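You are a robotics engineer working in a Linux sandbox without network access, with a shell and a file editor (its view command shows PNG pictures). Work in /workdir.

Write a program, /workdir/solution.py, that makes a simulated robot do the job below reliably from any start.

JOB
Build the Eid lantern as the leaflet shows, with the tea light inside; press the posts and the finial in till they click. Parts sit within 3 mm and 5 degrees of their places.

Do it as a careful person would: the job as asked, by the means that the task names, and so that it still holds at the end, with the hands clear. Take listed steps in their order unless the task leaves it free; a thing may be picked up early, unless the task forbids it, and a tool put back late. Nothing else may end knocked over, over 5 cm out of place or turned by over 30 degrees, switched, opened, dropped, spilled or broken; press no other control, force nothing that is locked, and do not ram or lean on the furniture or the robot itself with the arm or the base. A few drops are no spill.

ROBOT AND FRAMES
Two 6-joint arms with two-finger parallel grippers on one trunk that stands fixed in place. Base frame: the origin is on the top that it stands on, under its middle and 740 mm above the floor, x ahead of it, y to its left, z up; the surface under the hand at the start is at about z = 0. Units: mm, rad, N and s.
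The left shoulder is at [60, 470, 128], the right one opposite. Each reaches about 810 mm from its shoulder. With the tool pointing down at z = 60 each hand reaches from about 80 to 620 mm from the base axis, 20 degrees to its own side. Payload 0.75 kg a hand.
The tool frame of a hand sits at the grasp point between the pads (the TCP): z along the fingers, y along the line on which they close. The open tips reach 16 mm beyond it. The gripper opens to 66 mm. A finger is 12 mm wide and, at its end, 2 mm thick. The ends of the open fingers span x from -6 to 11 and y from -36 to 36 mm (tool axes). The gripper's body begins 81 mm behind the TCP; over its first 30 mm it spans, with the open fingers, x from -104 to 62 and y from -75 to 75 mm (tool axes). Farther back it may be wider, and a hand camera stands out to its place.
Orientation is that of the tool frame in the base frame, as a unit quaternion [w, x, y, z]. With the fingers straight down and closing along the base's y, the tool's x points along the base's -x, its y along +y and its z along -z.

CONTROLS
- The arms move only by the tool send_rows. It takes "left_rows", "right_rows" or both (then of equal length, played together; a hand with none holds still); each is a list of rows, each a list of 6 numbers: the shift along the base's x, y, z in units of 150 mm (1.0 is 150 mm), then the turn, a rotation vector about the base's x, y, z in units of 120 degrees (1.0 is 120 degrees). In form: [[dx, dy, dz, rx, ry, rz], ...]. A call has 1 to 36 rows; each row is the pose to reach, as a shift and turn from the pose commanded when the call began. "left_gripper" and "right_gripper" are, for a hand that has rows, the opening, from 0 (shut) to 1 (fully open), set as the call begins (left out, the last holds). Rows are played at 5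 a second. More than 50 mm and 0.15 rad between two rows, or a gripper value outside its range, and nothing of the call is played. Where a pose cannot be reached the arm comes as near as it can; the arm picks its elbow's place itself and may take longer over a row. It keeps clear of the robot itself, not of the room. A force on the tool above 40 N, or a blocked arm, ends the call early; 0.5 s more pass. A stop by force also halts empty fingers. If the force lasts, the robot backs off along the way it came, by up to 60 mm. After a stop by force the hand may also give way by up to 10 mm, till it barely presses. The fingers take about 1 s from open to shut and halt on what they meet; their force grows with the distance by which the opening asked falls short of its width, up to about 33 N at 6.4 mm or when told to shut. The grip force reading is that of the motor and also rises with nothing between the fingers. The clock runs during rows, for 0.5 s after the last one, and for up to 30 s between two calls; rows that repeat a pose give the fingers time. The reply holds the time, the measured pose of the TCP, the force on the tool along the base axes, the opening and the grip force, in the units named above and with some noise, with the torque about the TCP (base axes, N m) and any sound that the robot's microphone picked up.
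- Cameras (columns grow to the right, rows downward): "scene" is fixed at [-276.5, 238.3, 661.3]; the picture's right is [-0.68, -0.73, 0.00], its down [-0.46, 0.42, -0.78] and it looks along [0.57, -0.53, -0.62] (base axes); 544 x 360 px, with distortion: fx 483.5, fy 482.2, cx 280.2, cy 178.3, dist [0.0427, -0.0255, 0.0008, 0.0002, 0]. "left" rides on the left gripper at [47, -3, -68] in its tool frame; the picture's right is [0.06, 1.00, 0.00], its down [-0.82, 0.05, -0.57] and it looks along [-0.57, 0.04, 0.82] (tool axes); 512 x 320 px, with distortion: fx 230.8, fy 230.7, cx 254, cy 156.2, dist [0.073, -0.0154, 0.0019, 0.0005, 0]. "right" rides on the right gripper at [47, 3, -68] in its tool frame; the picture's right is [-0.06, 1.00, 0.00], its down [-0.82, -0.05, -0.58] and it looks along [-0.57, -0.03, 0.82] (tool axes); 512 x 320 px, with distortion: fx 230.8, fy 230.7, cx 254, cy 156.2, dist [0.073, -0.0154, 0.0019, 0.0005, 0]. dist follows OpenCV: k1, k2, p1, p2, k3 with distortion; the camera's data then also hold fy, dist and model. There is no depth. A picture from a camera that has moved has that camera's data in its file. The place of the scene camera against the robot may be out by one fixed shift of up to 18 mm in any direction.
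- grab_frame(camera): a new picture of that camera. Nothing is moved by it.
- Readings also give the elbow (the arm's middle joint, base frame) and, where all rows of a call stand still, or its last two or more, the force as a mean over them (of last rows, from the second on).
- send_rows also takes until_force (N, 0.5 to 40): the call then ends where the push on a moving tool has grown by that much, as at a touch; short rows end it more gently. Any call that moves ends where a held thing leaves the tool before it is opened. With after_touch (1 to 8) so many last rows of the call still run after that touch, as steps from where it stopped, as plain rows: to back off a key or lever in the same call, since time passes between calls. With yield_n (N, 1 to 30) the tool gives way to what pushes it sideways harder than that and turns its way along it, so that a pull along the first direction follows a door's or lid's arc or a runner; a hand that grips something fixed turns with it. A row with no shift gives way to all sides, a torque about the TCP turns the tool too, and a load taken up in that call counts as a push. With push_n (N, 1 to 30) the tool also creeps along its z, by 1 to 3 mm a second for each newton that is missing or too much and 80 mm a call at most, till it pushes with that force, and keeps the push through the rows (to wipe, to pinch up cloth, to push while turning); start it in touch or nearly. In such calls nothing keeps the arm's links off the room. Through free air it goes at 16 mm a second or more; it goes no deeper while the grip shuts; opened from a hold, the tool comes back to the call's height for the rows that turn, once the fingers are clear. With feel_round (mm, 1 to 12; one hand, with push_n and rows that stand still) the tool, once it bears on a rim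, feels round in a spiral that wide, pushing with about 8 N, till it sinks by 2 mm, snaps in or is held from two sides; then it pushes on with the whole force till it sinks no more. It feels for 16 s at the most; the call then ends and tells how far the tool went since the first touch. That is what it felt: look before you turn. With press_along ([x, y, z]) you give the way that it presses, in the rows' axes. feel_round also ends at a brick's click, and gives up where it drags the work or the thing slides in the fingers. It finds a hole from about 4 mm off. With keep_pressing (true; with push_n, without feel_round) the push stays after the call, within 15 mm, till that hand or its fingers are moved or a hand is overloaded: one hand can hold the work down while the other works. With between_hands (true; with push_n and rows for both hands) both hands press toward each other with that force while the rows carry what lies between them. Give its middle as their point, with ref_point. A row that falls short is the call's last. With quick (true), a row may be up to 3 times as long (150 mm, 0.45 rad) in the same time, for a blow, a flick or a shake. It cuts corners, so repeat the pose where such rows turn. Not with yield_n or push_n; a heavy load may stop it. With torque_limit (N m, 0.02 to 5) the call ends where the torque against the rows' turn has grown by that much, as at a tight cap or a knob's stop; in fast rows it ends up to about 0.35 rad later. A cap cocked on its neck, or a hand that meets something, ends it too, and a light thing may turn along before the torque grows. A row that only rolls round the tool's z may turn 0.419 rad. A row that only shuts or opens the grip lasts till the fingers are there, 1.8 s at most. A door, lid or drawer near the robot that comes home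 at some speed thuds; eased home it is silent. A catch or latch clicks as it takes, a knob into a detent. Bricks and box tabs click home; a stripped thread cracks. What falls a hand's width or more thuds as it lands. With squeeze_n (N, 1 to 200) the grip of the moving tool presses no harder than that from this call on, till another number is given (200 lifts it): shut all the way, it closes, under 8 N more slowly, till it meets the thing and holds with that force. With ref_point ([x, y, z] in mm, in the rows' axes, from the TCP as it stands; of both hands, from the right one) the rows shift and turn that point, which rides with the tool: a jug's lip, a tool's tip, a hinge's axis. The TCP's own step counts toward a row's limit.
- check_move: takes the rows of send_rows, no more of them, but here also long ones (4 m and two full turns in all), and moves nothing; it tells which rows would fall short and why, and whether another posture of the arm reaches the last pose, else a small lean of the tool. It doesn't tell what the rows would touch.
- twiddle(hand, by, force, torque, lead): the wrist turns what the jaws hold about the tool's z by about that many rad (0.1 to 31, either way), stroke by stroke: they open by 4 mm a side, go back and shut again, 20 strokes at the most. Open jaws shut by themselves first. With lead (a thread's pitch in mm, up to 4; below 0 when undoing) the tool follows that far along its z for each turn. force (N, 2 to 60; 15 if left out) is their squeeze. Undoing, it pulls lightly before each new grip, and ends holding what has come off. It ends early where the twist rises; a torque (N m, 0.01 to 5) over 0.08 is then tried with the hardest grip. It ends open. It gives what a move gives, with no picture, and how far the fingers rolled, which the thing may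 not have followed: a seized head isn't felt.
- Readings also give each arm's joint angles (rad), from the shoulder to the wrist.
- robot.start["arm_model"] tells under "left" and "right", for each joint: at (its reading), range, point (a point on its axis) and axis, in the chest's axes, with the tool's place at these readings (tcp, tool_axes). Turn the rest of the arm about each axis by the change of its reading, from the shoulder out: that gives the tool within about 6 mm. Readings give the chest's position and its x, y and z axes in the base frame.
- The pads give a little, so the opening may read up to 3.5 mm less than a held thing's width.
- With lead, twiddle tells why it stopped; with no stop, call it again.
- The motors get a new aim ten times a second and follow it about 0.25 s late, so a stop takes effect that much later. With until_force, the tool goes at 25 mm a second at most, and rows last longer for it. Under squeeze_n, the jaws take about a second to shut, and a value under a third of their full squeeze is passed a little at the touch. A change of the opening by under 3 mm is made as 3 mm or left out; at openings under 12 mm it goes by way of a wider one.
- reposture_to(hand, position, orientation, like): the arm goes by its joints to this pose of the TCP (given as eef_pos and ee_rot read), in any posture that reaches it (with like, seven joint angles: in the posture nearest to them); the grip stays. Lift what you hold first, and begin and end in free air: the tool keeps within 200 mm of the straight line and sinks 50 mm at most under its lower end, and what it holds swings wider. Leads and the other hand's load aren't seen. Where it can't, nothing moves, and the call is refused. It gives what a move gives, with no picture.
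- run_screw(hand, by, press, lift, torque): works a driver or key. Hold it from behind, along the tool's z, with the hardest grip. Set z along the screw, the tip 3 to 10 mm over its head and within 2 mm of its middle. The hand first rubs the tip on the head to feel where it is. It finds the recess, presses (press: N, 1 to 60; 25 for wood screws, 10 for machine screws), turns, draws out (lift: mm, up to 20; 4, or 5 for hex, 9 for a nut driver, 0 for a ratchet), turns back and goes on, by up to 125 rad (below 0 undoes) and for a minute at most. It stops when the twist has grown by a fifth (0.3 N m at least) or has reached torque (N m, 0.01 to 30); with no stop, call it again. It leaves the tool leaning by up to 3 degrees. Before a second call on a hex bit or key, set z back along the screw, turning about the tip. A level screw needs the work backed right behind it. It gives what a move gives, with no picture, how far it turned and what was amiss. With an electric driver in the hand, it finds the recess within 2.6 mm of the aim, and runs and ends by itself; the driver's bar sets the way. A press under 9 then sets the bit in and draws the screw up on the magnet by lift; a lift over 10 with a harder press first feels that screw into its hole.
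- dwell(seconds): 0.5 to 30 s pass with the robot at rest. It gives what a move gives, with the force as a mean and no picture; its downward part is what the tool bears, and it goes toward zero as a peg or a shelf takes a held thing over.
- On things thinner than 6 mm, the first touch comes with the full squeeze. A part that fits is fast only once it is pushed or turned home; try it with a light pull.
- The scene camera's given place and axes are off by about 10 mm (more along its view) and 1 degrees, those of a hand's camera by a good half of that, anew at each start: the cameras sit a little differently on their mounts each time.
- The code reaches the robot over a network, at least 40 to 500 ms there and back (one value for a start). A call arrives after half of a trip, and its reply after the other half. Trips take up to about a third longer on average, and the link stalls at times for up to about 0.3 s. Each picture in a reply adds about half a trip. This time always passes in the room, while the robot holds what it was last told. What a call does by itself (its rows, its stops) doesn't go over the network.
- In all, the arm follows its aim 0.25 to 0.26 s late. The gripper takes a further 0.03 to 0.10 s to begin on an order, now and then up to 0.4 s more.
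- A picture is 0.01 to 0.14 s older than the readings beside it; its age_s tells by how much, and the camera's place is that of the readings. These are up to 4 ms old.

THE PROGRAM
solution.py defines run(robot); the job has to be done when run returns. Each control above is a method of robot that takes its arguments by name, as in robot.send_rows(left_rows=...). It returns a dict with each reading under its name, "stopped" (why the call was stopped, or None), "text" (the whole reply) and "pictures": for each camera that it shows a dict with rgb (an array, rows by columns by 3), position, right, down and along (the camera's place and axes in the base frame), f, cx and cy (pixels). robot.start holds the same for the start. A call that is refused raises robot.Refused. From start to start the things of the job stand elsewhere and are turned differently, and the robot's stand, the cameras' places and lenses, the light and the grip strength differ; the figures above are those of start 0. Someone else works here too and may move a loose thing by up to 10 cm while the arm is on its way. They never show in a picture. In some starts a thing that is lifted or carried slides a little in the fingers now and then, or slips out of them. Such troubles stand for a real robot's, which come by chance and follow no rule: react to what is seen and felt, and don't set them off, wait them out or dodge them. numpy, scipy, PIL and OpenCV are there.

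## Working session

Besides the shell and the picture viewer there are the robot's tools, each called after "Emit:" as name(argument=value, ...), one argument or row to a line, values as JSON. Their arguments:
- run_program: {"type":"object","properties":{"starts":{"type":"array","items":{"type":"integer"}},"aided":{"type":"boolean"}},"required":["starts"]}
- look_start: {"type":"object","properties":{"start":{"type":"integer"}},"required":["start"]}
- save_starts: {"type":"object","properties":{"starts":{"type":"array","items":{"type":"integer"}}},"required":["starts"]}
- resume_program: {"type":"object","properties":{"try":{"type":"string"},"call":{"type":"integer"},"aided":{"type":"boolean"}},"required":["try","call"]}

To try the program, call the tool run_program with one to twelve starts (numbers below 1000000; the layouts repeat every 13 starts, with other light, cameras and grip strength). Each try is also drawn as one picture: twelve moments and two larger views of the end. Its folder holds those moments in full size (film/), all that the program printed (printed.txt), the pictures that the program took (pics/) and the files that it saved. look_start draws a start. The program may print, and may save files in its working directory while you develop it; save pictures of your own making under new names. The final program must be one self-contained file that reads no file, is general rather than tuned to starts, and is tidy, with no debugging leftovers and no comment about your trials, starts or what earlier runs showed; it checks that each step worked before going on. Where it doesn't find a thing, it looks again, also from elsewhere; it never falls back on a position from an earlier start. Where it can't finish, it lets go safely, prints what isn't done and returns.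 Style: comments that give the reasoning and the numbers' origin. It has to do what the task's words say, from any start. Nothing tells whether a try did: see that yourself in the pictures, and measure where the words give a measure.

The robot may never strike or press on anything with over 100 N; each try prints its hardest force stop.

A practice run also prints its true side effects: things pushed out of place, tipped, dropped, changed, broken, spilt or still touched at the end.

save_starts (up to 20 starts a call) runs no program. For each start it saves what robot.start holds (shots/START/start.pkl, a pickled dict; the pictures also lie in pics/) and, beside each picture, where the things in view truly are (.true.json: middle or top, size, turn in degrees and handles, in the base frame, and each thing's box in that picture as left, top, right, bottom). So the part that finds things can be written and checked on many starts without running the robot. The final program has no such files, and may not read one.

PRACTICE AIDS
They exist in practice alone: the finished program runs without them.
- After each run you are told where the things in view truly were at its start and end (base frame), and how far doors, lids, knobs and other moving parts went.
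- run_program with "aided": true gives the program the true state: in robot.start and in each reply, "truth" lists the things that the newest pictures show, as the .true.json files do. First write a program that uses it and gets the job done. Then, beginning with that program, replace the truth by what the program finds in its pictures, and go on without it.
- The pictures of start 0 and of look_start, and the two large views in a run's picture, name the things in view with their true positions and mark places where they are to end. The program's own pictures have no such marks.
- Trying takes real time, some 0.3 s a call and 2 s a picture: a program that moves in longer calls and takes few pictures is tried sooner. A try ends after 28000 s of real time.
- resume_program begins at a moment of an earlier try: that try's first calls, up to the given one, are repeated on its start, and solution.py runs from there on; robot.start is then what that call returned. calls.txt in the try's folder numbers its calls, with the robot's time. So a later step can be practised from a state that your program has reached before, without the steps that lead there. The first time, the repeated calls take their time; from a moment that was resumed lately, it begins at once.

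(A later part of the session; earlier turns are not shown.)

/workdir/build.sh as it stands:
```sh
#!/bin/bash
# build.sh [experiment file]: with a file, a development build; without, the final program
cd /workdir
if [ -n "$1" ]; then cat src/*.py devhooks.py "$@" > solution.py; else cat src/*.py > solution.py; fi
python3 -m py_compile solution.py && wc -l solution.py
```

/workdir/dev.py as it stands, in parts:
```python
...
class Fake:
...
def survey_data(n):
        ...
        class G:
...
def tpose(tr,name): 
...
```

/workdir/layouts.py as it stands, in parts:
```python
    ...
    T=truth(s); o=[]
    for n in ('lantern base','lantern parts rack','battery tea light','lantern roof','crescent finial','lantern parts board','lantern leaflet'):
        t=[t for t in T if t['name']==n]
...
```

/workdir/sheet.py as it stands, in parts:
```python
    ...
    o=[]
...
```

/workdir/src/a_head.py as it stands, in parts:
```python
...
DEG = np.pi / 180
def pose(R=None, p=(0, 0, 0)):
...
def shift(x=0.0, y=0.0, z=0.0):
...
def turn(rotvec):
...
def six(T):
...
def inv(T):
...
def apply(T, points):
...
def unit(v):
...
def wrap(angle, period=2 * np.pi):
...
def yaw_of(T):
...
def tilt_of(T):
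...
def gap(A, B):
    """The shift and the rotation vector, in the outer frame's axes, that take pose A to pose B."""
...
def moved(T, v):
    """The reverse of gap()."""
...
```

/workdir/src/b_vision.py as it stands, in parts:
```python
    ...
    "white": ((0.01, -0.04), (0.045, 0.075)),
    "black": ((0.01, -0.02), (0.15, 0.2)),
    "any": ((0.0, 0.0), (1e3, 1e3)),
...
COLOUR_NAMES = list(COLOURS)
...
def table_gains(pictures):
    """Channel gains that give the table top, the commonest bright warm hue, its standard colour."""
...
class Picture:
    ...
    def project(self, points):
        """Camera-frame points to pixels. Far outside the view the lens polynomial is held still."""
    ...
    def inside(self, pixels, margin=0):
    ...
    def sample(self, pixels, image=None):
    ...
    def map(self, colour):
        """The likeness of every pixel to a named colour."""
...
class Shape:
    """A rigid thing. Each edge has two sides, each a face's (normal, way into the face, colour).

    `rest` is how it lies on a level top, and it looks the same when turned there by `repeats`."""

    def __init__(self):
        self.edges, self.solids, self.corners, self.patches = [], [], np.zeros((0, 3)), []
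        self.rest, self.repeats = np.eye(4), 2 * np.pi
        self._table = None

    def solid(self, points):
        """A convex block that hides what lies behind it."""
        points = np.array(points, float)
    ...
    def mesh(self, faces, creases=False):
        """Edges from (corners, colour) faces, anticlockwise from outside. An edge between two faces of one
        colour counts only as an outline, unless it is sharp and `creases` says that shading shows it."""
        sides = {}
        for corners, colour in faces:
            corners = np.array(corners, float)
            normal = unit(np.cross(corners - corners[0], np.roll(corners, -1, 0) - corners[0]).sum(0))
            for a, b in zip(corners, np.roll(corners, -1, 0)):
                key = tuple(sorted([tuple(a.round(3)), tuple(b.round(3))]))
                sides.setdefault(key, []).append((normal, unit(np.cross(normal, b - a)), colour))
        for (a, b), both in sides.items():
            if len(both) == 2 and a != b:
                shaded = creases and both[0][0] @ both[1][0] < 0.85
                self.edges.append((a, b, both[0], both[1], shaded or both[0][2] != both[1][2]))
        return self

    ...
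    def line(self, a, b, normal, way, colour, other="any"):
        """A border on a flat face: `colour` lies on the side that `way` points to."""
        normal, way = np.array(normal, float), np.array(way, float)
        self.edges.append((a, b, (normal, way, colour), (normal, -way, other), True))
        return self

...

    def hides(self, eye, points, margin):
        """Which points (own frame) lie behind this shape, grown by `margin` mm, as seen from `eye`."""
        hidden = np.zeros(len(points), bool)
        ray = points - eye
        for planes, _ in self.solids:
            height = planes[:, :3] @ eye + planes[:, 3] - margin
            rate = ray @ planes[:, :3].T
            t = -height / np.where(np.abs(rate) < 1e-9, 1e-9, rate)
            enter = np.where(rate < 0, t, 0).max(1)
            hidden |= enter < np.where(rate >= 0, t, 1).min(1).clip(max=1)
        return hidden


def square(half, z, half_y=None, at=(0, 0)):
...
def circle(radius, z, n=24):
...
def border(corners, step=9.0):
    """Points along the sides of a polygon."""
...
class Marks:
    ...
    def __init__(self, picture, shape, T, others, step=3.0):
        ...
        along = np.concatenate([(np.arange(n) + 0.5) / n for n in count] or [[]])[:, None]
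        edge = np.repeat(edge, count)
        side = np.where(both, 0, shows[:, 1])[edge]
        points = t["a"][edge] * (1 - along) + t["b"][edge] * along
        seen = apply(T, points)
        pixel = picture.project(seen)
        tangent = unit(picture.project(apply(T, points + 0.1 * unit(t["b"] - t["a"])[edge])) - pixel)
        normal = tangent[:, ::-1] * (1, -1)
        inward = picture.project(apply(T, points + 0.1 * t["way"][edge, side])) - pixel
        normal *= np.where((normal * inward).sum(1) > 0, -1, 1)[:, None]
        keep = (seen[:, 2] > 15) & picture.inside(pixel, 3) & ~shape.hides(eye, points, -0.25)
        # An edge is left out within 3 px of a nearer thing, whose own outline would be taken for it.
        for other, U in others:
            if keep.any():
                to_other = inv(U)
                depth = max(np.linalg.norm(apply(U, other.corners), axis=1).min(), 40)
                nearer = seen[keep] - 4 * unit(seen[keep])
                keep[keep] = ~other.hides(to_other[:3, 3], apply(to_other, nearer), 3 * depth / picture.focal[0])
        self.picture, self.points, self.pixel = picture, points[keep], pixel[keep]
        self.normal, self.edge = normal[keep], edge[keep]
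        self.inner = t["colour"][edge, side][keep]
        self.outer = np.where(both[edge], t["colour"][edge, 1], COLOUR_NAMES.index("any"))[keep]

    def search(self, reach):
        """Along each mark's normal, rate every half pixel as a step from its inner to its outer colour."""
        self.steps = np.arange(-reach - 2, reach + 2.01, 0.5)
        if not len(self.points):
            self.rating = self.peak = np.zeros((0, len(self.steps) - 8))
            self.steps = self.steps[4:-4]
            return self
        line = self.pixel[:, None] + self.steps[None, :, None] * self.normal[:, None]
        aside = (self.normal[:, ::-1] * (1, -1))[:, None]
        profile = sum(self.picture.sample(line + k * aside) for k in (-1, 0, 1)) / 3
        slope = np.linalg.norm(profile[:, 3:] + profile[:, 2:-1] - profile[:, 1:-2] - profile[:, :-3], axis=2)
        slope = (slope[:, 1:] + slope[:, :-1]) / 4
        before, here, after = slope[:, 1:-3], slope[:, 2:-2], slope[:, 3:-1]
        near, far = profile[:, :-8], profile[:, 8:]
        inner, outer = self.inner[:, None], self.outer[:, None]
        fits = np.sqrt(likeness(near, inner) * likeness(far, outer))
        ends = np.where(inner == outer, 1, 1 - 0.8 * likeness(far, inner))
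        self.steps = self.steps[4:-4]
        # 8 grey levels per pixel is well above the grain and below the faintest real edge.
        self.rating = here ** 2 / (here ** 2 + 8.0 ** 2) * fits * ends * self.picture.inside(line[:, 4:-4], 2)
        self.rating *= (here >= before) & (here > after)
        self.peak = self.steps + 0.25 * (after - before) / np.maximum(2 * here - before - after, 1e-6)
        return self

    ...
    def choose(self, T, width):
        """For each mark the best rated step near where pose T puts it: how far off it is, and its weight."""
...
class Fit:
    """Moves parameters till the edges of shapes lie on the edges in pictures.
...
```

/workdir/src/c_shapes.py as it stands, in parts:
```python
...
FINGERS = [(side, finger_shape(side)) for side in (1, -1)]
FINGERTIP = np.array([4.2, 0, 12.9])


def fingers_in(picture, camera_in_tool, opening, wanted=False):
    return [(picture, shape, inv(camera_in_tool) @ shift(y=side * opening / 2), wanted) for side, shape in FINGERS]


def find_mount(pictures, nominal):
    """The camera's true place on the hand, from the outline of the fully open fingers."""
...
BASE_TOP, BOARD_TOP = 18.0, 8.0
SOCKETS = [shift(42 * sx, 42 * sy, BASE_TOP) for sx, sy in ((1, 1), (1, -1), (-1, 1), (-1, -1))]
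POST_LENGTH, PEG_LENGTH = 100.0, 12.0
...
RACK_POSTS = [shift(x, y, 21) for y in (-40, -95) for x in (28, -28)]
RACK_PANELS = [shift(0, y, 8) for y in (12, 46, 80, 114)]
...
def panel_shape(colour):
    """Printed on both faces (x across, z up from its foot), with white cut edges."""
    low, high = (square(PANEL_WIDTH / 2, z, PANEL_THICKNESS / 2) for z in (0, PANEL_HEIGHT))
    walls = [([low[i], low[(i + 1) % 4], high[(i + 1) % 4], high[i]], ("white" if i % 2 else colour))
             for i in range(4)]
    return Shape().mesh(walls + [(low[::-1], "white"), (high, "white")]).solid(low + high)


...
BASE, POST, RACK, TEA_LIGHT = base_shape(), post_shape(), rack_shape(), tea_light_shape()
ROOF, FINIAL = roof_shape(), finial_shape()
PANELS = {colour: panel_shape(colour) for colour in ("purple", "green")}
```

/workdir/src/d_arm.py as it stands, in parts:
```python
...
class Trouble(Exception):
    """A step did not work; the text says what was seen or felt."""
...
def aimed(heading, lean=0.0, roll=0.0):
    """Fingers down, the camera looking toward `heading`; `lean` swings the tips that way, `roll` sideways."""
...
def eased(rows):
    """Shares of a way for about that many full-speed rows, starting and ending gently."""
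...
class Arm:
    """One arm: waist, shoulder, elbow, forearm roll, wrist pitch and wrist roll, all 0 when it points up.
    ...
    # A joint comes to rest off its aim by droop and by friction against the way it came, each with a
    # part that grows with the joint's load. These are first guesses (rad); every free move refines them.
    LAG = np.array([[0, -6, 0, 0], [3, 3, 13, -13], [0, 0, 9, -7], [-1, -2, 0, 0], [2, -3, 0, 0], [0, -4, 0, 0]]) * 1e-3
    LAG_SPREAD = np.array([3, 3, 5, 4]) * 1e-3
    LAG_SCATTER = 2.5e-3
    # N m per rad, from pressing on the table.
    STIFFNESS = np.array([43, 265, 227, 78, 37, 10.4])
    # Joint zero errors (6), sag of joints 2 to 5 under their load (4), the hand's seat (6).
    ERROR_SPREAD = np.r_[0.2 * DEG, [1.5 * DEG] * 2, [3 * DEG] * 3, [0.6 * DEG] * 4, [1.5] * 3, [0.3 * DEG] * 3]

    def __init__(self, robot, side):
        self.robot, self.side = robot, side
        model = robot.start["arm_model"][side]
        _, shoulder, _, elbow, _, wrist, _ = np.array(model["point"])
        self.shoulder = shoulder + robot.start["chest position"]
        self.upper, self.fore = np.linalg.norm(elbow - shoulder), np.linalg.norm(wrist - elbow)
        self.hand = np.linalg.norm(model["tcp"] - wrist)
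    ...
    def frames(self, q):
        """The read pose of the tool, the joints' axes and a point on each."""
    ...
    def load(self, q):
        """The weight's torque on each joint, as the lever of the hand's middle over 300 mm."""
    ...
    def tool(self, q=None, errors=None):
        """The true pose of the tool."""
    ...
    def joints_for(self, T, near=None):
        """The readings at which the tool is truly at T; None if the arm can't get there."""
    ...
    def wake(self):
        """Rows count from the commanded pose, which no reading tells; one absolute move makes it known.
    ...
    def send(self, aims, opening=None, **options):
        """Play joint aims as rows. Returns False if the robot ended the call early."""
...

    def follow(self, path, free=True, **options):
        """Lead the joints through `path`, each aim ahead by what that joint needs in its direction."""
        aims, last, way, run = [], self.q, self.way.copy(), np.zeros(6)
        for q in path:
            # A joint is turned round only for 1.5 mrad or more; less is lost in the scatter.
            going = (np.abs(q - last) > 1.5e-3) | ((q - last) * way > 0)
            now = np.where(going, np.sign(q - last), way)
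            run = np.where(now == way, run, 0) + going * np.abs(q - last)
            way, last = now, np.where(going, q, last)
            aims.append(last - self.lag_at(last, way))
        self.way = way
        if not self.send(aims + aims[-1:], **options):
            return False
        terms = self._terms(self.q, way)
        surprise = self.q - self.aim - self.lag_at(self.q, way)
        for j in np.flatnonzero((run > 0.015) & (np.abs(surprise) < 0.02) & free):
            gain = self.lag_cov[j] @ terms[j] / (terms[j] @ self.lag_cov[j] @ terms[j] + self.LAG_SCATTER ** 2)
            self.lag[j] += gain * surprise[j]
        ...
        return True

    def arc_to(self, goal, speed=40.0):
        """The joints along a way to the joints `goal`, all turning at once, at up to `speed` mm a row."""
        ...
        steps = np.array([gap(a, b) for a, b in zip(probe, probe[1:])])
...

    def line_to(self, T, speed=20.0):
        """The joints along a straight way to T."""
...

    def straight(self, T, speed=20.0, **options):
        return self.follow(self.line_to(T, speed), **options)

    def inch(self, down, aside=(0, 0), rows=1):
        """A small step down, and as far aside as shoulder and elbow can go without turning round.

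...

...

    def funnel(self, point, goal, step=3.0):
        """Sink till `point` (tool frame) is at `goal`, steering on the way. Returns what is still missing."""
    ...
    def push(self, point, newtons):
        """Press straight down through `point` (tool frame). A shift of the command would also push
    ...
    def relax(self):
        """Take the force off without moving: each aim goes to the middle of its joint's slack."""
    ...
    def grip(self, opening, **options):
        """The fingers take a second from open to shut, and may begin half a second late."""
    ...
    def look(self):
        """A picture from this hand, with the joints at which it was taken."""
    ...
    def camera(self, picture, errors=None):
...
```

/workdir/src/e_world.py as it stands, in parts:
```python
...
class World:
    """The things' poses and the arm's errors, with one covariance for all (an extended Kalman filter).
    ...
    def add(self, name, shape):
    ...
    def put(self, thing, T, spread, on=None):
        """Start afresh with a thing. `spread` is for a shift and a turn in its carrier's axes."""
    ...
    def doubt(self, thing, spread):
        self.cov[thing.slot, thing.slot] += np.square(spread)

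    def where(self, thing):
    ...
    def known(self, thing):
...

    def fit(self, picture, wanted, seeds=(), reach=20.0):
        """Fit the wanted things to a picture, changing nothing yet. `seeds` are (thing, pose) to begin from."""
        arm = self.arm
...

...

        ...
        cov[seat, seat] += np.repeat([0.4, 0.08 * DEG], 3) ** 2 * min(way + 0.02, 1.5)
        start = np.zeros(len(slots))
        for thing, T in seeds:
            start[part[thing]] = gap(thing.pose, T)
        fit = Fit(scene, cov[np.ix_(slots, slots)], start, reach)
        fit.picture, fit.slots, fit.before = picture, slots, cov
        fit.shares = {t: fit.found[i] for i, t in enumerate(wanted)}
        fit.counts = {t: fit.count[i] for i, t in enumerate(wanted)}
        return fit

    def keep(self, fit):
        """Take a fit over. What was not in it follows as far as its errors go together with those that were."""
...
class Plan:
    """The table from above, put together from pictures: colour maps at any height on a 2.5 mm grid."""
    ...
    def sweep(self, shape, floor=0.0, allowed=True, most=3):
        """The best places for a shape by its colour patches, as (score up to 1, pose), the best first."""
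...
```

View /workdir/tmp/s.png

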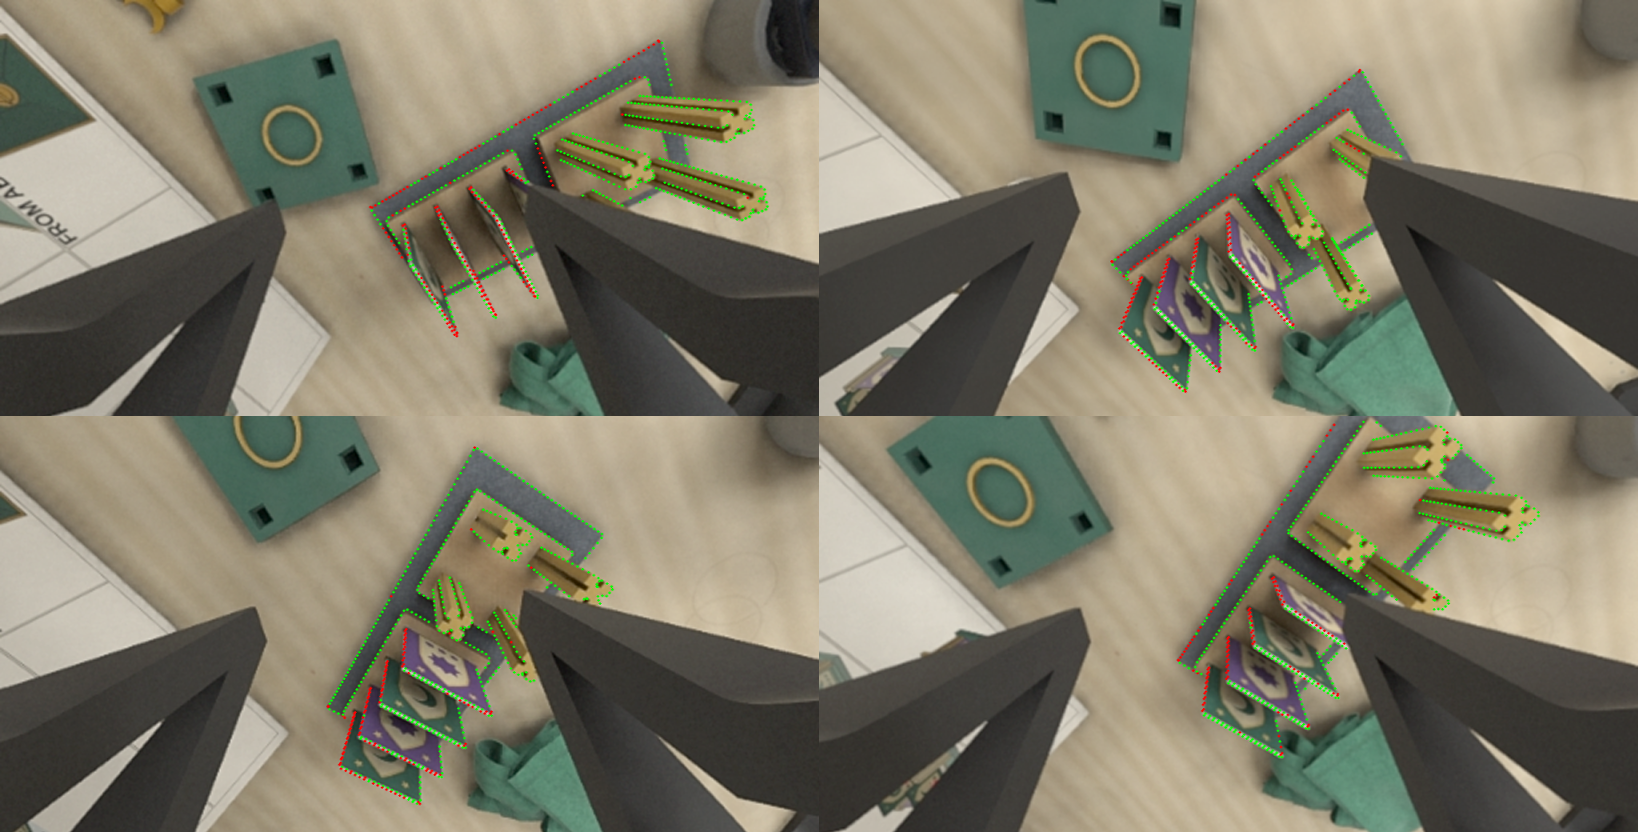

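```bash
cd /workdir; python3 - <<'EOF'
s=open('src/b_vision.py').read()
s=s.replace('''    "black": (''','''    "card": ((0.02, -0.03), (0.13, 0.17)),
    "black": (''')
s=s.replace('''                sides.setdefault(key, []).append((normal, unit(np.cross(normal, b - a)), colour))''',
'''                way = unit(np.cross(normal, b - a))
                sides.setdefault(key, []).append((normal, way * ((corners - a) @ way).max(), colour))''')
s=s.replace("(normal, way into the face, colour)","(normal, way across the face, colour)")
s=s.replace("        normal, way = np.array(normal, float), np.array(way, float)\n","        normal, way = np.array(normal, float), 10 * unit(np.array(way, float))\n")
s=s.replace('''        inward = picture.project(apply(T, points + 0.1 * t["way"][edge, side])) - pixel
        normal *= np.where((normal * inward).sum(1) > 0, -1, 1)[:, None]
''','''        widths = [((picture.project(apply(T, points + 0.01 * t["way"][edge, k])) - pixel) * normal).sum(1) * 100
                  for k in (side, 1 - side)]
        normal *= np.where(widths[0] > 0, -1, 1)[:, None]
''')
s=s.replace('''        self.outer = np.where(both[edge], t["colour"][edge, 1], COLOUR_NAMES.index("any"))[keep]
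''','''        self.outer = np.where(both[edge], t["colour"][edge, 1], COLOUR_NAMES.index("any"))[keep]
        # A side's colour is taken 2 px from the edge, or in the middle of a narrow face (in half pixels).
        card = COLOUR_NAMES.index("card")
        self.depth = [np.where(colour == card, np.abs(width[keep]).round().clip(2, 4), 4).astype(int)[:, None]
                      for colour, width in zip((self.inner, self.outer), widths)]
''')
s=s.replace('''        near, far = profile[:, :-8], profile[:, 8:]
''','''        rows, at = np.arange(len(profile))[:, None], np.arange(4, profile.shape[1] - 4)
        near, far = profile[rows, at - self.depth[0]], profile[rows, at + self.depth[1]]
''')
s=s.replace('''    def hides(self, eye''','''    def cloud(self):
        """Points some 8 mm apart on all edges, which stand for the shape as an obstacle."""
        if self._cloud is None:
            points = np.vstack([border(e[:2], 8) for e in self.edges])
            self._cloud = points[np.unique(np.round(points / 4), axis=0, return_index=True)[1]]
        return self._cloud

    def distance(self, points):
        """How near points (own frame) come to the solids; too little near corners, never too much."""
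        return min((points @ planes[:, :3].T + planes[:, 3]).max(1).min(initial=99) for planes, _ in self.solids)

    def hides(self, eye''')
s=s.replace("        self._table = None\n\n    def solid","        self._table = self._cloud = None\n\n    def solid")
open('src/b_vision.py','w').write(s)
s=open('src/c_shapes.py').read()
s=s.replace('("white" if i % 2 else colour)','("card" if i % 2 else colour)').replace('[(low[::-1], "white"), (high, "white")]','[(low[::-1], "card"), (high, "card")]')
s=s.replace('''FINGERTIP = np.array([4.2, 0, 12.9])
''','''FINGERTIP = np.array([4.2, 0, 12.9])
# The gripper's body as the task gives it, a wider part behind it up to the wrist, and the camera.
HAND = (Shape().solid(square(83, -81, 75, (-21, 0)) + square(83, -111, 75, (-21, 0)))
        .solid(square(90, -111, 80, (-20, 0)) + square(60, -230, 60))
        .solid(square(25, -52, 25, (50, 0)) + square(25, -111, 25, (50, 0))))
''')
open('src/c_shapes.py','w').write(s)
s=open('src/e_world.py').read()
s=s.replace('''        self.cov[thing.slot, thing.slot] += np.square(spread)
''','''        """Let a thing have moved by so much; a held one turns about the pads, any other about its origin."""
        effect = np.eye(6)
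        if thing.on is self.arm:
            effect[:3, 3:] = np.cross(np.eye(3), thing.pose[:3, 3]).T
        self.cov[np.ix_(thing.slot, thing.slot)] += effect * np.square(spread) @ effect.T
''')
open('src/e_world.py','w').write(s)
s=open('src/d_arm.py').read()
s=s.replace("[1.5] * 3, [0.3 * DEG] * 3]","1.5, 1.5, 2.5, [0.3 * DEG] * 3]")
open('src/d_arm.py','w').write(s)
EOF
cat > src/f_eyes.py <<'EOF'


# ---------------------------------------------------------------- finding things and getting about

def spread(shifts, degrees):
    return np.r_[shifts, np.array(degrees) * DEG]


def raised(T, height):
    return shift(z=height) @ T


class Bench:
    """The right arm at the table: what it knows of the things, how it finds them, and how it gets about."""

    AREA = ((20, -680), (640, 200))
    # (x, y, z, heading, lean): together these show the whole area from above.
    VIEWS = [(300, -400, 280, 0, -20), (150, -220, 280, 0, -20), (270, -220, 280, 0, -20),
             (380, -220, 270, 0, -15), (290, -100, 260, 60, -10)]
    MORE_VIEWS = [(220, -330, 290, 90, -15), (330, -300, 280, -90, -15), (300, -540, 270, 0, -15),
                  (200, -60, 260, 90, -5), (400, -120, 240, 30, 0)]
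    ON_TABLE = spread([15, 15, 0.05], [0.01, 0.01, 6])

    def __init__(self, robot):
        self.robot, self.arm = robot, Arm(robot, "right")
        self.world = world = World(self.arm)
        self.base, self.rack = world.add("base", BASE), world.add("rack", RACK)
        self.posts = [world.add("post", POST) for _ in RACK_POSTS]
        self.panels = [world.add("panel", PANELS["green"]) for _ in RACK_PANELS]
        self.tea_light, self.roof = world.add("tea light", TEA_LIGHT), world.add("roof", ROOF)
        self.finial = world.add("finial", FINIAL)
        # How far off a sweep may leave each of them. The small ones may be on the board or half on it.
        self.sweep_spread = {self.base: self.ON_TABLE, self.rack: self.ON_TABLE,
                             self.tea_light: spread([4, 4, 5], [1.5, 1.5, 0.01]),
                             self.roof: spread([5, 5, 5], [5, 5, 5]), self.finial: spread([4, 4, 5], [10, 10, 15])}
        self.leaflet, self.held = np.zeros((0, 3)), None

    # ---- finding

    def survey(self):
        arm, world = self.arm, self.world
        other = Arm(self.robot, "left")
        other.follow(other.arc_to(other.joints_for(shift(300, 420, 250) @ aimed(0))), 66)
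        pictures = []
        for view in self.VIEWS:
            arm.follow(arm.arc_to(arm.joints_for(self.view_pose(*view))), 66, free=bool(pictures))
            if not pictures:
                arm.wake()
            pictures.append(arm.look())
        arm.gains = table_gains([picture.rgb for picture in pictures])
        for picture in pictures:
            picture.rgb *= arm.gains.astype(np.float32)
        arm.mount, share = find_mount(pictures[1:3], arm.nominal_mount)
        if share < 0.5:
            raise Trouble("the hand's camera does not show the fingers")
        # Till the base has taught the arm's errors, pictures do not fit together, so each is swept alone.
        if not any(self.find(self.base, [pictures[k]]) for k in (2, 3, 1, 0, 4)):
            self.search(self.base)
        for picture in sorted(pictures, key=lambda p: np.linalg.norm(p.q - world.last_q))[1:]:
            self.study(picture, self.base)
        self.find_leaflet(pictures)
        for post, T in zip(self.posts, RACK_POSTS):
            world.put(post, T, spread([0.3, 0.3, 0.1], [0.3, 0.3, 1]), self.rack)
        for panel, T in zip(self.panels, RACK_PANELS):
            world.put(panel, T, spread([0.5, 0.5, 0.1], [2, 0.1, 0.5]), self.rack)
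        for thing in (self.rack, self.roof, self.tea_light, self.finial):
            if not self.find(thing, pictures):
                self.search(thing)
        self.read_colours(pictures)

    @staticmethod
    def view_pose(x, y, z, heading, lean):
        return shift(x, y, z) @ aimed(heading * DEG, lean * DEG)

    def find_leaflet(self, pictures):
        """The leaflet is the only wide white thing. It leans back by 20 degrees from its foot, 265 mm high."""
        plan = Plan(self.arm, pictures, (380, -620), (720, 200))
        white = cv2.blur((plan.colour("white", 0)[0] > 0.15).astype(np.float32), (20, 20)) > 0.45
        foot = np.array([plan.xy[row, line.argmax()] for row, line in enumerate(white) if line.sum() > 20])
        if len(foot) > 20:
            # Its straight foot is taken from the middle of the rows, where nothing stands before it.
            slope = np.median((foot[20:, 0] - foot[:-20, 0]) / (foot[20:, 1] - foot[:-20, 1]))
            x = np.median(foot[:, 0] - slope * foot[:, 1])
            self.leaflet = np.array([(x + slope * y + 0.364 * z, y, z) for z in range(0, 280, 20)
                                     for y in np.arange(foot[0, 1] - 20, foot[-1, 1] + 30, 20)])

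    def read_colours(self, pictures):
        """The two panels whose faces show the most purple against green are the purple ones."""
        face = np.array([(x, 0, z) for x in np.linspace(-33, 33, 12) for z in np.linspace(25, 92, 12)])
        purple = np.zeros(len(self.panels))
        for k, panel in enumerate(self.panels):
            seen = []
            for picture in pictures:
                to_camera = inv(self.arm.camera(picture))
                points = apply(to_camera @ self.world.where(panel), face)
                pixels = picture.project(points)
                shows = picture.inside(pixels) & (points[:, 2] > 20)
                for other in self.panels[:k] + self.panels[k + 1:]:
                    back = inv(to_camera @ self.world.where(other))
                    shows &= ~other.shape.hides(back[:3, 3], apply(back, points), 3)
                seen.append([picture.sample(pixels[None], picture.map(c))[0] @ shows for c in ("purple", "green")])
            amounts = np.sum(seen, 0)
            purple[k] = (amounts[0] + 1) / (amounts.sum() + 2)
        for rank, k in enumerate(np.argsort(-purple)):
            colour = "purple" if rank < 2 else "green"
            self.panels[k].name, self.panels[k].shape = colour + " panel", PANELS[colour]

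    def find(self, thing, pictures):
        """Sweep the pictures for a loose thing's colours, and try the best places by its edges."""
        world = self.world
        thing.pose = None
        plan = Plan(self.arm, pictures, *self.AREA)
        allowed = np.ones(plan.xy.shape[:2], bool)
        if len(self.leaflet):
            foot = self.leaflet[self.leaflet[:, 2] == 0]
            allowed = plan.xy[..., 0] < np.interp(plan.xy[..., 1], foot[:, 1], foot[:, 0], np.inf, np.inf)
        for other in self.sweep_spread:
            if other.on is None and world.known(other) and other is not self.finial:
                own = (plan.xy - other.pose[:2, 3]) @ other.pose[:2, :2]
                allowed &= (np.abs(own) > other.shape.corners[:, :2].max(0) + 3).any(2)
        floor = 0 if thing in (self.base, self.rack) else BOARD_TOP / 2
        for score, T in plan.sweep(thing.shape, floor, allowed):
            if score < 0.1:
                break
            world.put(thing, T, self.sweep_spread[thing])
            fits = [world.fit(picture, self.with_load(thing), 10) for picture in pictures]
            fits = sorted((f for f in fits if f.shows(thing)), key=lambda f: -f.shares[thing] * f.counts[thing])
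            if fits:
                world.keep(fits[0])
                for fit in fits[1:3]:
                    self.study(fit.picture, thing)
                return True
        thing.pose = None
        return False

    def search(self, thing):
        """Look for a loose thing from high up: first over where it was, then from all the other views."""
        views = self.VIEWS + self.MORE_VIEWS
        if thing.pose is not None:
            x, y = self.world.where(thing)[:2, 3]
            views = sorted(views, key=lambda v: np.hypot(v[0] + 30 - x, v[1] - y))
        thing.pose, thing.on = None, None
        pictures = []
        for view in views:
            self.travel(self.view_pose(*view), None if self.held else 66)
            pictures.append(self.arm.look())
            if self.find(thing, pictures[-2:]):
                return
        raise Trouble(f"the {thing.name} is nowhere to be seen")

    def with_load(self, *things):
        """These things with all that stands on them or that they stand on."""
        roots = [t.on if isinstance(t.on, Thing) else t for t in things]
        return [t for t in self.world.things if t in roots or t.on in roots]

    def study(self, picture, *needed):
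        """Learn from a picture about the needed things. Returns those of them that it does not show."""
        wanted = self.with_load(*needed)
        while wanted:
            fit = self.world.fit(picture, wanted)
            wrong = [t for t in wanted if fit.counts[t] >= 12 and not fit.shows(t)]
            if not wrong:
                self.world.keep(fit)
                return [t for t in needed if t not in wanted or not fit.shows(t)]
            wanted.remove(min(wrong, key=fit.shares.get))
        return list(needed)

    # ---- getting about

    def obstacles(self, ignore=()):
        things = [t for t in self.world.things if self.world.known(t) and t is not self.held and t not in ignore]
        return np.vstack([self.leaflet] + [apply(self.world.where(t), t.shape.cloud()) for t in things])

    def clearance(self, T, obstacles, opening=None, load=True):
        """The room between the obstacles and the hand at T, with its fingers and what it holds."""
        opening = self.arm.opening if opening is None else opening
        parts = [(HAND, np.eye(4))] + [(finger, shift(y=side * opening / 2)) for side, finger in FINGERS]
        if self.held and load:
            parts.append((self.held.shape, self.held.pose))
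        near = apply(inv(T), obstacles[np.linalg.norm(obstacles - T[:3, 3], axis=1) < 300])
        return min(shape.distance(apply(inv(U), near)) for shape, U in parts)

    def reachable(self, T, pivot=None):
        """T, leant away from the shoulder about a point as little as the arm needs to get there."""
        pivot = T[:3, 3] if pivot is None else pivot
        axis = unit(np.cross(pivot - self.arm.shoulder, Z))
        for lean in np.arange(0, 46, 3) * DEG:
            leant = shift(*pivot) @ turn(axis * lean) @ shift(*-pivot) @ T
            if self.arm.joints_for(leant) is not None:
                return leant
        return None

    def travel(self, T, opening=None):
        """Go to T by the lowest arc that passes 15 mm clear of everything, rising and sinking straight."""
        arm = self.arm
        obstacles, here = self.obstacles(), arm.tool()
        width = max(arm.opening, opening or 0)
        ends = min(self.clearance(U, obstacles, width) for U in (here, T))
        for level in [0] + list(np.arange(min(here[2, 3], T[2, 3]) + 30, 380, 30)):
            stops = [self.reachable(raised(U, level - U[2, 3])) for U in (here, T) if level > U[2, 3] + 10]
            if any(U is None for U in stops):
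                break
            joints = [arm.q]
            for U in stops + [T]:
                joints.append(arm.joints_for(U, joints[-1]))
            if any(q is None for q in joints):
                break
            way = [arm.tool(q) for a, b in zip(joints, joints[1:]) for q in arm.arc_to(b, 10, a)]
            if all(self.clearance(U, obstacles, width) > min(15, ends - 1.5) for U in way):
                path = [q for a, b in zip(joints, joints[1:]) for q in arm.arc_to(b, 45, a)]
                if not arm.follow(path, opening):
                    raise Trouble(f"the arm was stopped on its way ({arm.stopped})")
                return
        raise Trouble(f"there is no free way to {T[:3, 3].round()}")
EOF
python3 - <<'EOF'
s=open('/workdir/src/d_arm.py').read()
s=s.replace('''    def follow(self, path, free=True, **options):''','''    def follow(self, path, opening=None, free=True):''')
s=s.replace("if not self.send(aims + aims[-1:], **options):","if not self.send(aims + aims[-1:], opening):")
old=s[s.index("    def arc_to("):s.index("    def line_to(")]
s=s.replace(old,'''    def arc_to(self, goal, speed=45.0, start=None):
        """The joints along a way to the joints `goal`, all turning at once, at up to `speed` mm a row."""
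        start = self.q if start is None else start
        probe = [self.frames(start + (goal - start) * s)[0] for s in np.linspace(0, 1, 9)]
        steps = np.array([gap(a, b) for a, b in zip(probe, probe[1:])])
        shifts, turns = np.linalg.norm(steps[:, :3], axis=1), np.linalg.norm(steps[:, 3:], axis=1)
        return [start + (goal - start) * s for s in eased(8 * max(shifts.max() / speed, turns.max() / 0.135))]

''')
s=s.replace('''    def straight(self, T, speed=20.0, **options):
        return self.follow(self.line_to(T, speed), **options)''','''    def straight(self, T, speed=20.0, opening=None, free=True):
        return self.follow(self.line_to(T, speed), opening, free)''')
open('/workdir/src/d_arm.py','w').write(s)
s=open('/workdir/src/e_world.py').read()
s=s.replace('''    def fit(self, picture, wanted, seeds=(), reach=20.0):
        """Fit the wanted things to a picture, changing nothing yet. `seeds` are (thing, pose) to begin from."""''','''    def fit(self, picture, wanted, reach=20.0):
        """Fit the wanted things to a picture, changing nothing yet."""''')
s=s.replace('''        start = np.zeros(len(slots))
        for thing, T in seeds:
            start[part[thing]] = gap(thing.pose, T)
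        fit = Fit(scene, cov[np.ix_(slots, slots)], start, reach)
''','''        fit = Fit(scene, cov[np.ix_(slots, slots)], reach=reach)
''')
s=s.replace('''        return fit

    def keep''','''        fit.shows = lambda t: fit.counts[t] >= 12 and fit.shares[t] > t.shape.least_share
        return fit

    def keep''')
open('/workdir/src/e_world.py','w').write(s)
s=open('/workdir/src/b_vision.py').read()
s=s.replace('''    def __init__(self):
        self.edges, self.solids''','''    def __init__(self, least_share=0.5):
        self.least_share = least_share
        self.edges, self.solids''')
s=s.replace('''turned there by `repeats`."""''','''turned there by `repeats`.
    It counts as seen where `least_share` of its edges are."""''')
open('/workdir/src/b_vision.py','w').write(s)
s=open('/workdir/src/c_shapes.py').read()
s=s.replace("return Shape().mesh(walls","return Shape(0.3).mesh(walls")
open('/workdir/src/c_shapes.py','w').write(s)
EOF
cat > t4.py <<'EOF'
from dev import *
import time
ims=[]
for n in map(int,sys.argv[1:]):
    D=survey_data(n); D=[D[k] for k in (0,3,2,1,4)]+D[5:]
    B=Bench(Fake(n)); R=B.arm; it=iter(D); cur={}
    def follow(self,path,opening=None,free=True):
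        if self.side=='right':
            d=next(it); cur['d']=d; R.read=d['read']; R.q=d['q']; R.opening=d['opening']
        return True
    Arm.follow=follow; Arm.wake=lambda s:None
    B.robot.grab_frame=lambda camera:{'pictures':{'right':cur['d']['data']}}
    def search(t): print('   SEARCH',t.name)
    B.search=search
    t0=time.time(); B.survey(); t1=time.time()-t0
    tr={}
    for d in D:
        for t in d['truth']: tr[(t['name'],tuple(t['centre']))]=t
    tr=list(tr.values())
    # align by base and rack
    a=np.array([B.base.pose[:2,3],B.rack.pose[:2,3]])-(60,-470); b=np.array([tpose(tr,'base')['centre'][:2],tpose(tr,'rack')['centre'][:2]])-(60,-470)
    ang=np.mean(np.arctan2(b[:,1],b[:,0])-np.arctan2(a[:,1],a[:,0])); G=shift(60,-470)@turn(Z*ang)@shift(-60,470)
    o=[]
    for t,nm,c in ((B.base,'base',11),(B.rack,'rack',11),(B.tea_light,'tea',18),(B.roof,'roof',31),(B.finial,'finial',14)):
        if t.pose is None: continue
        tt=tpose(tr,nm); T=G@t.pose
        e=np.round(apply(T,[0,0,c])-tt['centre']).astype(int)
        if nm=='finial': o.append('fin %s %.0f up%.0f roll%.0f'%(e,wrap(np.arctan2(T[1,2],T[0,2])-(tt['yaw']-90)*DEG)/DEG,T[2,2]/DEG,T[2,0]/DEG))
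        elif nm=='roof': o.append('roof %s %.0f t%.0f/%d'%(e,wrap(yaw_of(T)-tt['yaw']*DEG,np.pi/2)/DEG,tilt_of(T)/DEG,tt['tilt']))
        else: o.append('%s %s'%(nm,e))
    lf=apply(G,B.leaflet[B.leaflet[:,2]==0]); tl=tpose(tr,'leaflet')['centre']
    print(n,*o,''.join(p.name[0] for p in B.panels),'leaf %.0f %.0f %.0f'%(lf[:,0].mean()-tl[0]+96,lf[0,1]-tl[1],lf[-1,1]-tl[1]),'%.0fs'%t1)
EOF
python3 t4.py 0 1 2 3 4 5 6 7 8 9 10 11 12
```

```text
0 base [1 2 0] rack [2 3 0] tea [ 0  3 -2] roof [-1  1 -1] -1 t5/5 fin [ 1  2 -1] -2 up-8 roll-6 pgpg leaf 2 -294 345 11s
1 base [2 2 0] rack [2 2 0] tea [1 2 0] roof [ 2  2 -1] 1 t4/4 fin [ 2  2 -1] 0 up5 roll-9 pgpg leaf 5 -299 281 10s
2 base [2 2 0] rack [1 2 0] tea [3 1 0] roof [ 5  2 -1] 0 t0/0 fin [3 1 0] 0 up-3 roll-2 pgpg leaf 6 -298 262 11s
3 base [8 8 0] rack [4 5 0] tea [13  3  0] roof [ 9  3 -1] 1 t4/4 fin [8 5 0] 1 up-1 roll-6 pgpg leaf 10 -279 281 11s
4 base [-2 -2  0] rack [-1 -2  0] tea [-4 -3 -1] roof [-2 -3 -2] -1 t7/8 fin [-4 -3 -4] -1 up-2 roll5 pgpg leaf -1 -316 264 10s
5 base [-1  1  0] rack [2 1 0] tea [ 1 -1 -1] roof [-4 -2 -1] -1 t5/5 fin [-4  3  1] -1 up1 roll-2 pgpg leaf 3 -268 311 11s
6 base [2 2 0] rack [0 1 0] tea [ 2  0 -1] roof [ 4  1 -1] 0 t4/4 fin [4 1 0] 2 up4 roll6 pgpg leaf 3 -274 286 11s
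7 base [ 0 -1  0] rack [0 0 0] tea [ 0 -1 -2] roof [-1 -1 -2] -0 t0/0 fin [-1  0 -1] 1 up-0 roll-3 pgpg leaf 4 -270 290 11s
8 base [0 0 0] rack [-1  0  0] tea [ 1  1 -1] roof [ 2 -1 -1] 0 t5/4 fin [ 3  0 -2] 0 up-1 roll-12 pgpg leaf 4 -256 284 10s
9 base [2 2 0] rack [2 4 0] tea [-1  2  0] roof [-1  1  0] -0 t7/7 fin [-2  2 -2] -1 up-4 roll-3 pgpg leaf 4 -256 304 11s
10 base [-2 -3  0] rack [-2 -1  0] tea [-3 -2  0] roof [-3 -2 -1] -0 t0/0 fin [-3 -4 -1] 1 up-3 roll-5 pgpg leaf 0 -303 337 10s
11 base [-3 -3  0] rack [-2 -2  0] tea [-4 -3 -1] roof [-3 -1 -1] -1 t1/0 fin [-5 -1 -2] -0 up3 roll-9 pgpg leaf -2 -283 277 10s
12 base [-2 -3  0] rack [-1 -2  0] tea [-2 -1 -3] roof [-3 -4 -1] -0 t0/0 fin [ 1 -2 -4] 0 up-1 roll-12 pgpg leaf 3 -314 306 10s
```

```bash
cd /workdir; python3 - <<'EOF'
s=open('src/d_arm.py').read()
old=s[s.index("    def line_to("):s.index("    def inch(")]
s=s.replace(old,'''    def line_to(self, T, speed=20.0, start=None):
        """The joints along a straight way to T; None if the arm can't keep to it."""
        path = [self.q if start is None else start]
        here = self.tool(path[0])
        step = gap(here, T)
        for s in eased(max(np.linalg.norm(step[:3]) / speed, np.linalg.norm(step[3:]) / 0.1)):
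            path.append(self.joints_for(moved(here, step * s), path[-1]))
            if path[-1] is None:
                return None
        return path[1:]

    def straight(self, T, speed=20.0, opening=None, free=True):
        path = self.line_to(T, speed)
        if path is None:
            raise Trouble(f"the hand cannot reach {T[:3, 3].round()}")
        return self.follow(path, opening, free)

''')
open('src/d_arm.py','w').write(s)
s=open('src/f_eyes.py').read()
old=s[s.index("    def reachable("):]
s=s.replace(old,'''    def reachable(self, T):
        """T, leant away from the shoulder as little as the arm needs, about the foot of what it holds."""
        pivot = (T @ self.held.pose if self.held else T)[:3, 3]
        axis = unit(np.cross(pivot - self.arm.shoulder, Z))
        for lean in np.arange(0, 46, 3) * DEG:
            leant = shift(*pivot) @ turn(axis * lean) @ shift(*-pivot) @ T
            if self.arm.joints_for(raised(leant, 5)) is not None:
                return leant
        return T

    def route(self, T, level, speed):
        """The joints along a way to T: straight up to a height, over in an arc, and straight down."""
        arm = self.arm
        up, down = (self.reachable(raised(U, level - U[2, 3])) if level > U[2, 3] + 10 else None
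                    for U in (arm.tool(), T))
        path = [arm.q] if up is None else arm.line_to(up, speed * 0.7)
        over = None if path is None else arm.joints_for(T if down is None else down, path[-1])
        if over is None:
            return None
        last = [] if down is None else arm.line_to(T, speed * 0.7, over)
        return None if last is None else path[up is None:] + arm.arc_to(over, speed, path[-1]) + last

    def travel(self, T, opening=None):
        """Go to T by the lowest route that passes 15 mm clear of everything, or as clear as its ends are."""
        arm = self.arm
        obstacles, here = self.obstacles(), arm.tool()
        width = max(arm.opening, opening or 0)
        room = min([15] + [self.clearance(U, obstacles, width) - 2.5 for U in (here, T)])
        for level in np.arange(min(here[2, 3], T[2, 3]), 380, 25):
            path = self.route(T, level, 10)
            if path and all(self.clearance(arm.tool(q), obstacles, width) > room for q in path):
                if not arm.follow(self.route(T, level, 45), opening):
                    raise Trouble(f"the arm was stopped on its way ({arm.stopped})")
                return
        raise Trouble(f"there is no free way to {T[:3, 3].round()}")

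    def best(self, poses, opening, ignore=(), room=4.0, above=25.0):
        """Which of some tool poses is the most upright and least twisted one that has room and can be
        reached, also from above; None if none can."""
        obstacles, costs = self.obstacles(ignore), {}
        for k, T in enumerate(poses):
            q = self.arm.joints_for(T)
            if q is not None and self.arm.joints_for(raised(T, above)) is not None:
                costs[k] = 3 * (np.pi - tilt_of(T)) + 0.25 * abs(q[3]) + 0.25 * abs(q[5])
        for k in sorted(costs, key=costs.get):
            if all(self.clearance(raised(poses[k], h), obstacles, opening, False) > room for h in (0, 20, 40, 60)):
                return k
        return None
''')
s=s.replace('''            self.leaflet = np.array([(x + slope * y + 0.364 * z, y, z) for z in range(0, 280, 20)
                                     for y in np.arange(foot[0, 1] - 20, foot[-1, 1] + 30, 20)])''','''            ends = foot[np.abs(x + slope * foot[:, 1] - foot[:, 0]) < 20, 1]
            self.leaflet = np.array([(x + slope * y + 0.364 * z, y, z) for z in range(0, 280, 20)
                                     for y in np.arange(ends.min() - 30, ends.max() + 40, 20)]).reshape(-1, 3)''')
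open('src/f_eyes.py','w').write(s)
EOF
cat > src/g_job.py <<'EOF'


# ---------------------------------------------------------------- the job

def pinch(point, heading, lean=0.0):
    """The tool's pose with its fingertips at a point."""
    return shift(*point) @ aimed(heading, lean) @ shift(*-FINGERTIP)


QUARTERS = np.arange(4) * 90 * DEG


class Job(Bench):
    JOSTLED = spread([1.5, 1.5, 0], [0, 0, 0.8])
    IN_GRIP = spread([1, 0.5, 1], [0.5, 1.5, 0.5])
    CREEP = spread([0.3, 0.05, 0.5], [0.05, 0.3, 0.05])

    def see(self, *things):
        if self.held:
            self.world.doubt(self.held, self.CREEP)
        return not self.study(self.arm.look(), *things)

    def pick(self, thing, grasps, width, opening):
        """Take a thing by the best of the tool poses that `grasps` gives for its place, and lift it a little."""
        arm, world = self.arm, self.world
        root = thing.on or thing
        for _ in range(4):
            k = self.best(grasps(world.where(thing)), opening, [thing])
            if k is None:
                raise Trouble(f"the hand finds no way to the {thing.name}")

            def above(height):
                return self.reachable(raised(grasps(world.where(thing))[k], height))
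            self.travel(above(60), opening)
            world.doubt(root, self.JOSTLED)
            if not all(self.see(thing) and arm.straight(above(height)) for height in (20, 0)):
                self.search(root)
                continue
            arm.grip(0)
            if width - 4.5 < arm.opening < width + 2:
                nominal = inv(above(0)) @ world.where(thing)
                off = gap(nominal, inv(arm.tool()) @ world.where(thing)) * (1, 0, 1, 0, 1, 0)
                world.put(thing, moved(nominal, off), self.IN_GRIP, arm)
                self.held = thing
                world.doubt(root, self.JOSTLED * (root is not thing))
                arm.straight(raised(arm.tool(), 20), 10, free=False)
                return
            arm.grip(opening)
        raise Trouble(f"the {thing.name} could not be gripped")

    def let_go(self, place, on, opening, play):
        thing, self.held = self.held, None
        self.arm.relax()
        self.arm.grip(opening)
        self.world.put(thing, place, play, on)
        self.world.doubt(on, self.JOSTLED)
        self.arm.straight(self.reachable(raised(self.arm.tool(), 40)))

    def set_post(self, post, socket):
        arm, world = self.arm, self.world

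        def grasps(T):
            return [T @ pinch((0, 0, POST_LENGTH - 21), heading, lean * DEG)
                    for heading in QUARTERS for lean in (0, 4, 8, 12, 16)]
        self.pick(post, grasps, 16, 36)

        def places():
            return [world.where(self.base) @ socket @ turn(Z * a) @ inv(post.pose) for a in QUARTERS]
        k = self.best(places(), 36, above=40)
        self.travel(raised(places()[k], PEG_LENGTH + 25))
        world.doubt(self.base, self.JOSTLED)
        self.see(self.base, post)
        arm.straight(raised(places()[k], PEG_LENGTH + 9), 10)
        self.see(self.base, post)
        tip = apply(post.pose, (0, 0, -PEG_LENGTH))
        goal = apply(world.where(self.base) @ socket, (0, 0, -PEG_LENGTH))
        arm.funnel(tip, goal + 6 * Z)
        clicks = arm.clicks
        for newtons in (8, 16, 24, 30):
            arm.push(tip, newtons)
            if arm.clicks > clicks:
                break
        self.let_go(socket, self.base, 36, spread([0.1] * 3, [0.1, 0.1, 0.3]))
EOF
cat > devhooks.py <<'EOF'


# ======== development only
import pickle, os, time, traceback, copy
np.set_printoptions(precision=2, suppress=True, linewidth=200)
class Rec:
    def __init__(s, robot): s.r=robot; s.start=robot.start; s.Refused=robot.Refused; s.n=0; s.last=None; s.truth=robot.start.get('truth'); s.t=0; s.npic=0
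    def __getattr__(s,name):
        if name.startswith('__'): raise AttributeError(name)
        def call(**kw):
            s.n+=1; r=getattr(s.r,name)(**kw)
            if r.get('truth'): s.truth=r['truth']
            if name=='grab_frame': s.npic+=1
            s.t=r.get('t',s.t); s.last=r
            return r
        return call
LOG=open('log.txt','w'); DEV={'verbose':True,'draw':True,'job':None,'point':None}
def log(*a): print(*a,file=LOG,flush=True)
def hook(cls,name):
    def deco(f):
        old=getattr(cls,name)
        setattr(cls,name,lambda s,*a,**k:f(old,s,*a,**k))
    return deco
def rel(J):
    """held thing against the base, else the tool in the world"""
    if J is None: return ''
    if J.held is not None and J.base.pose is not None:
        T=inv(J.base.pose)@J.world.where(J.held); v=six(turn(Z*-(yaw_of(T)-wrap(yaw_of(T),np.pi/2)))@T)
        return 'held %s %s'%(T[:3,3],v[3:]/DEG)
    return 'tool %s'%J.arm.tool()[:3,3].round(1)
@hook(Arm,'send')
def _(old,s,aims,opening=None,**k):
    import sys
    ok=old(s,aims,opening,**k); r=s.robot.last
    extra=[l for l in r['text'].split('\n') if not l.startswith(('t:','left_','right_','chest'))]
    f=sys._getframe(2); who=f.f_code.co_name
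    if who=='follow': who=f.f_back.f_code.co_name
    if s.side=='right': log('%3d %6.1f %-8s'%(s.robot.n,s.robot.t,who),rel(DEV['job']),'F',s.force.round(1),'o%.1f'%s.opening,s.stopped or '',' '.join(extra)[:200])
    return ok
def overlay(fit,pic,scale=2):
    im=(255*np.clip(pic.rgb/255,0,1)**0.75).astype(np.uint8)[:,:,::-1]
    im=cv2.resize(im,None,fx=scale,fy=scale,interpolation=cv2.INTER_CUBIC)
    for i,m in fit.marks.items():
        if not len(m.points): continue
        T=fit.items[i][2]; g,w=m.choose(T,1.5); uv=pic.project(apply(T,m.points))
        for p,ww in zip(uv,w):
            cv2.circle(im,tuple(int(v) for v in ((p+0.5)*scale-0.5)*16),12,(0,255,0) if ww>0.15 else (0,0,255),-1,cv2.LINE_AA,4)
    return im
def state(J):
    W=J.world; idx=lambda o: None if o is None else 'arm' if o is J.arm else W.things.index(o)
    return copy.deepcopy(dict(arm={k:v for k,v in J.arm.__dict__.items() if k!='robot'},cov=W.cov,last_q=W.last_q,leaflet=J.leaflet,held=idx(J.held),
        things=[(t.name,t.pose,idx(t.on)) for t in W.things],extra={k:v for k,v in J.__dict__.items() if k in ('purple_way',)}))
def restore(J,st):
    st=copy.deepcopy(st); W=J.world; J.arm.__dict__.update(st['arm']); W.cov,W.last_q,J.leaflet=st['cov'],st['last_q'],st['leaflet']
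    ref=lambda i: None if i is None else J.arm if i=='arm' else W.things[i]
    for t,(name,T,on) in zip(W.things,st['things']):
        t.name,t.pose,t.on=name,T,ref(on)
        if 'panel' in name: t.shape=PANELS[name.split()[0]]
    J.held=ref(st['held']); J.__dict__.update(st['extra'])
def checkpoint(J,tag):
    n=J.robot.n; pickle.dump(state(J),open('cp_%s.pkl'%tag,'wb')); log('== checkpoint',tag,'call',n,'t',J.robot.t)
@hook(World,'fit')
def _(old,s,pic,wanted,*a,**k):
    fit=old(s,pic,wanted,*a,**k); DEV['fit']=fit
    return fit
@hook(Bench,'study')
def _(old,s,pic,*needed):
    n=s.robot.n; before=rel(s); held=None if s.held is None else s.held.pose.copy()
    fresh=s.robot.last is not None and 'pictures' in s.robot.last and not hasattr(pic,'n'); pic.n=n
    if DEV['draw'] and fresh and s.finial.pose is not None:
        p=copy.copy(pic); p._maps={}; p.rgb=pic.rgb.astype(np.float16)
        pickle.dump((state(s),p.__dict__,[s.world.things.index(t) for t in needed]),open('look_%03d.pkl'%n,'wb'))
    missing=old(s,pic,*needed); fit=DEV['fit']
    if s.finial.pose is not None:
        log('%3d   look'%n,' '.join('%s %.2f/%d'%(t.name[:6],fit.shares[t],fit.counts[t]) for t in fit.shares if fit.counts[t]),'s%.1f'%fit.surprise,
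            'MISSING %s'%[t.name for t in missing] if missing else '','' if held is None else 'grip %s'%(gap(held,s.held.pose)*[1,1,1,57.3,57.3,57.3]),'->',rel(s))
        if DEV['draw']: cv2.imwrite('fit_%03d.jpg'%n,overlay(fit,pic))
    return missing
def begin(robot,resume=None):
    J=Job(Rec(robot)); DEV['job']=J
    if resume: restore(J,pickle.load(open(resume,'rb')))
    return J
EOF
cat > x_posts.py <<'EOF'
def run(robot):
    J=begin(robot)
    J.survey(); checkpoint(J,'survey')
    for post,socket in zip(J.posts,SOCKETS): J.set_post(post,socket)
    checkpoint(J,'posts')
EOF
./build.sh x_posts.py
```

```text
1385 solution.py
```

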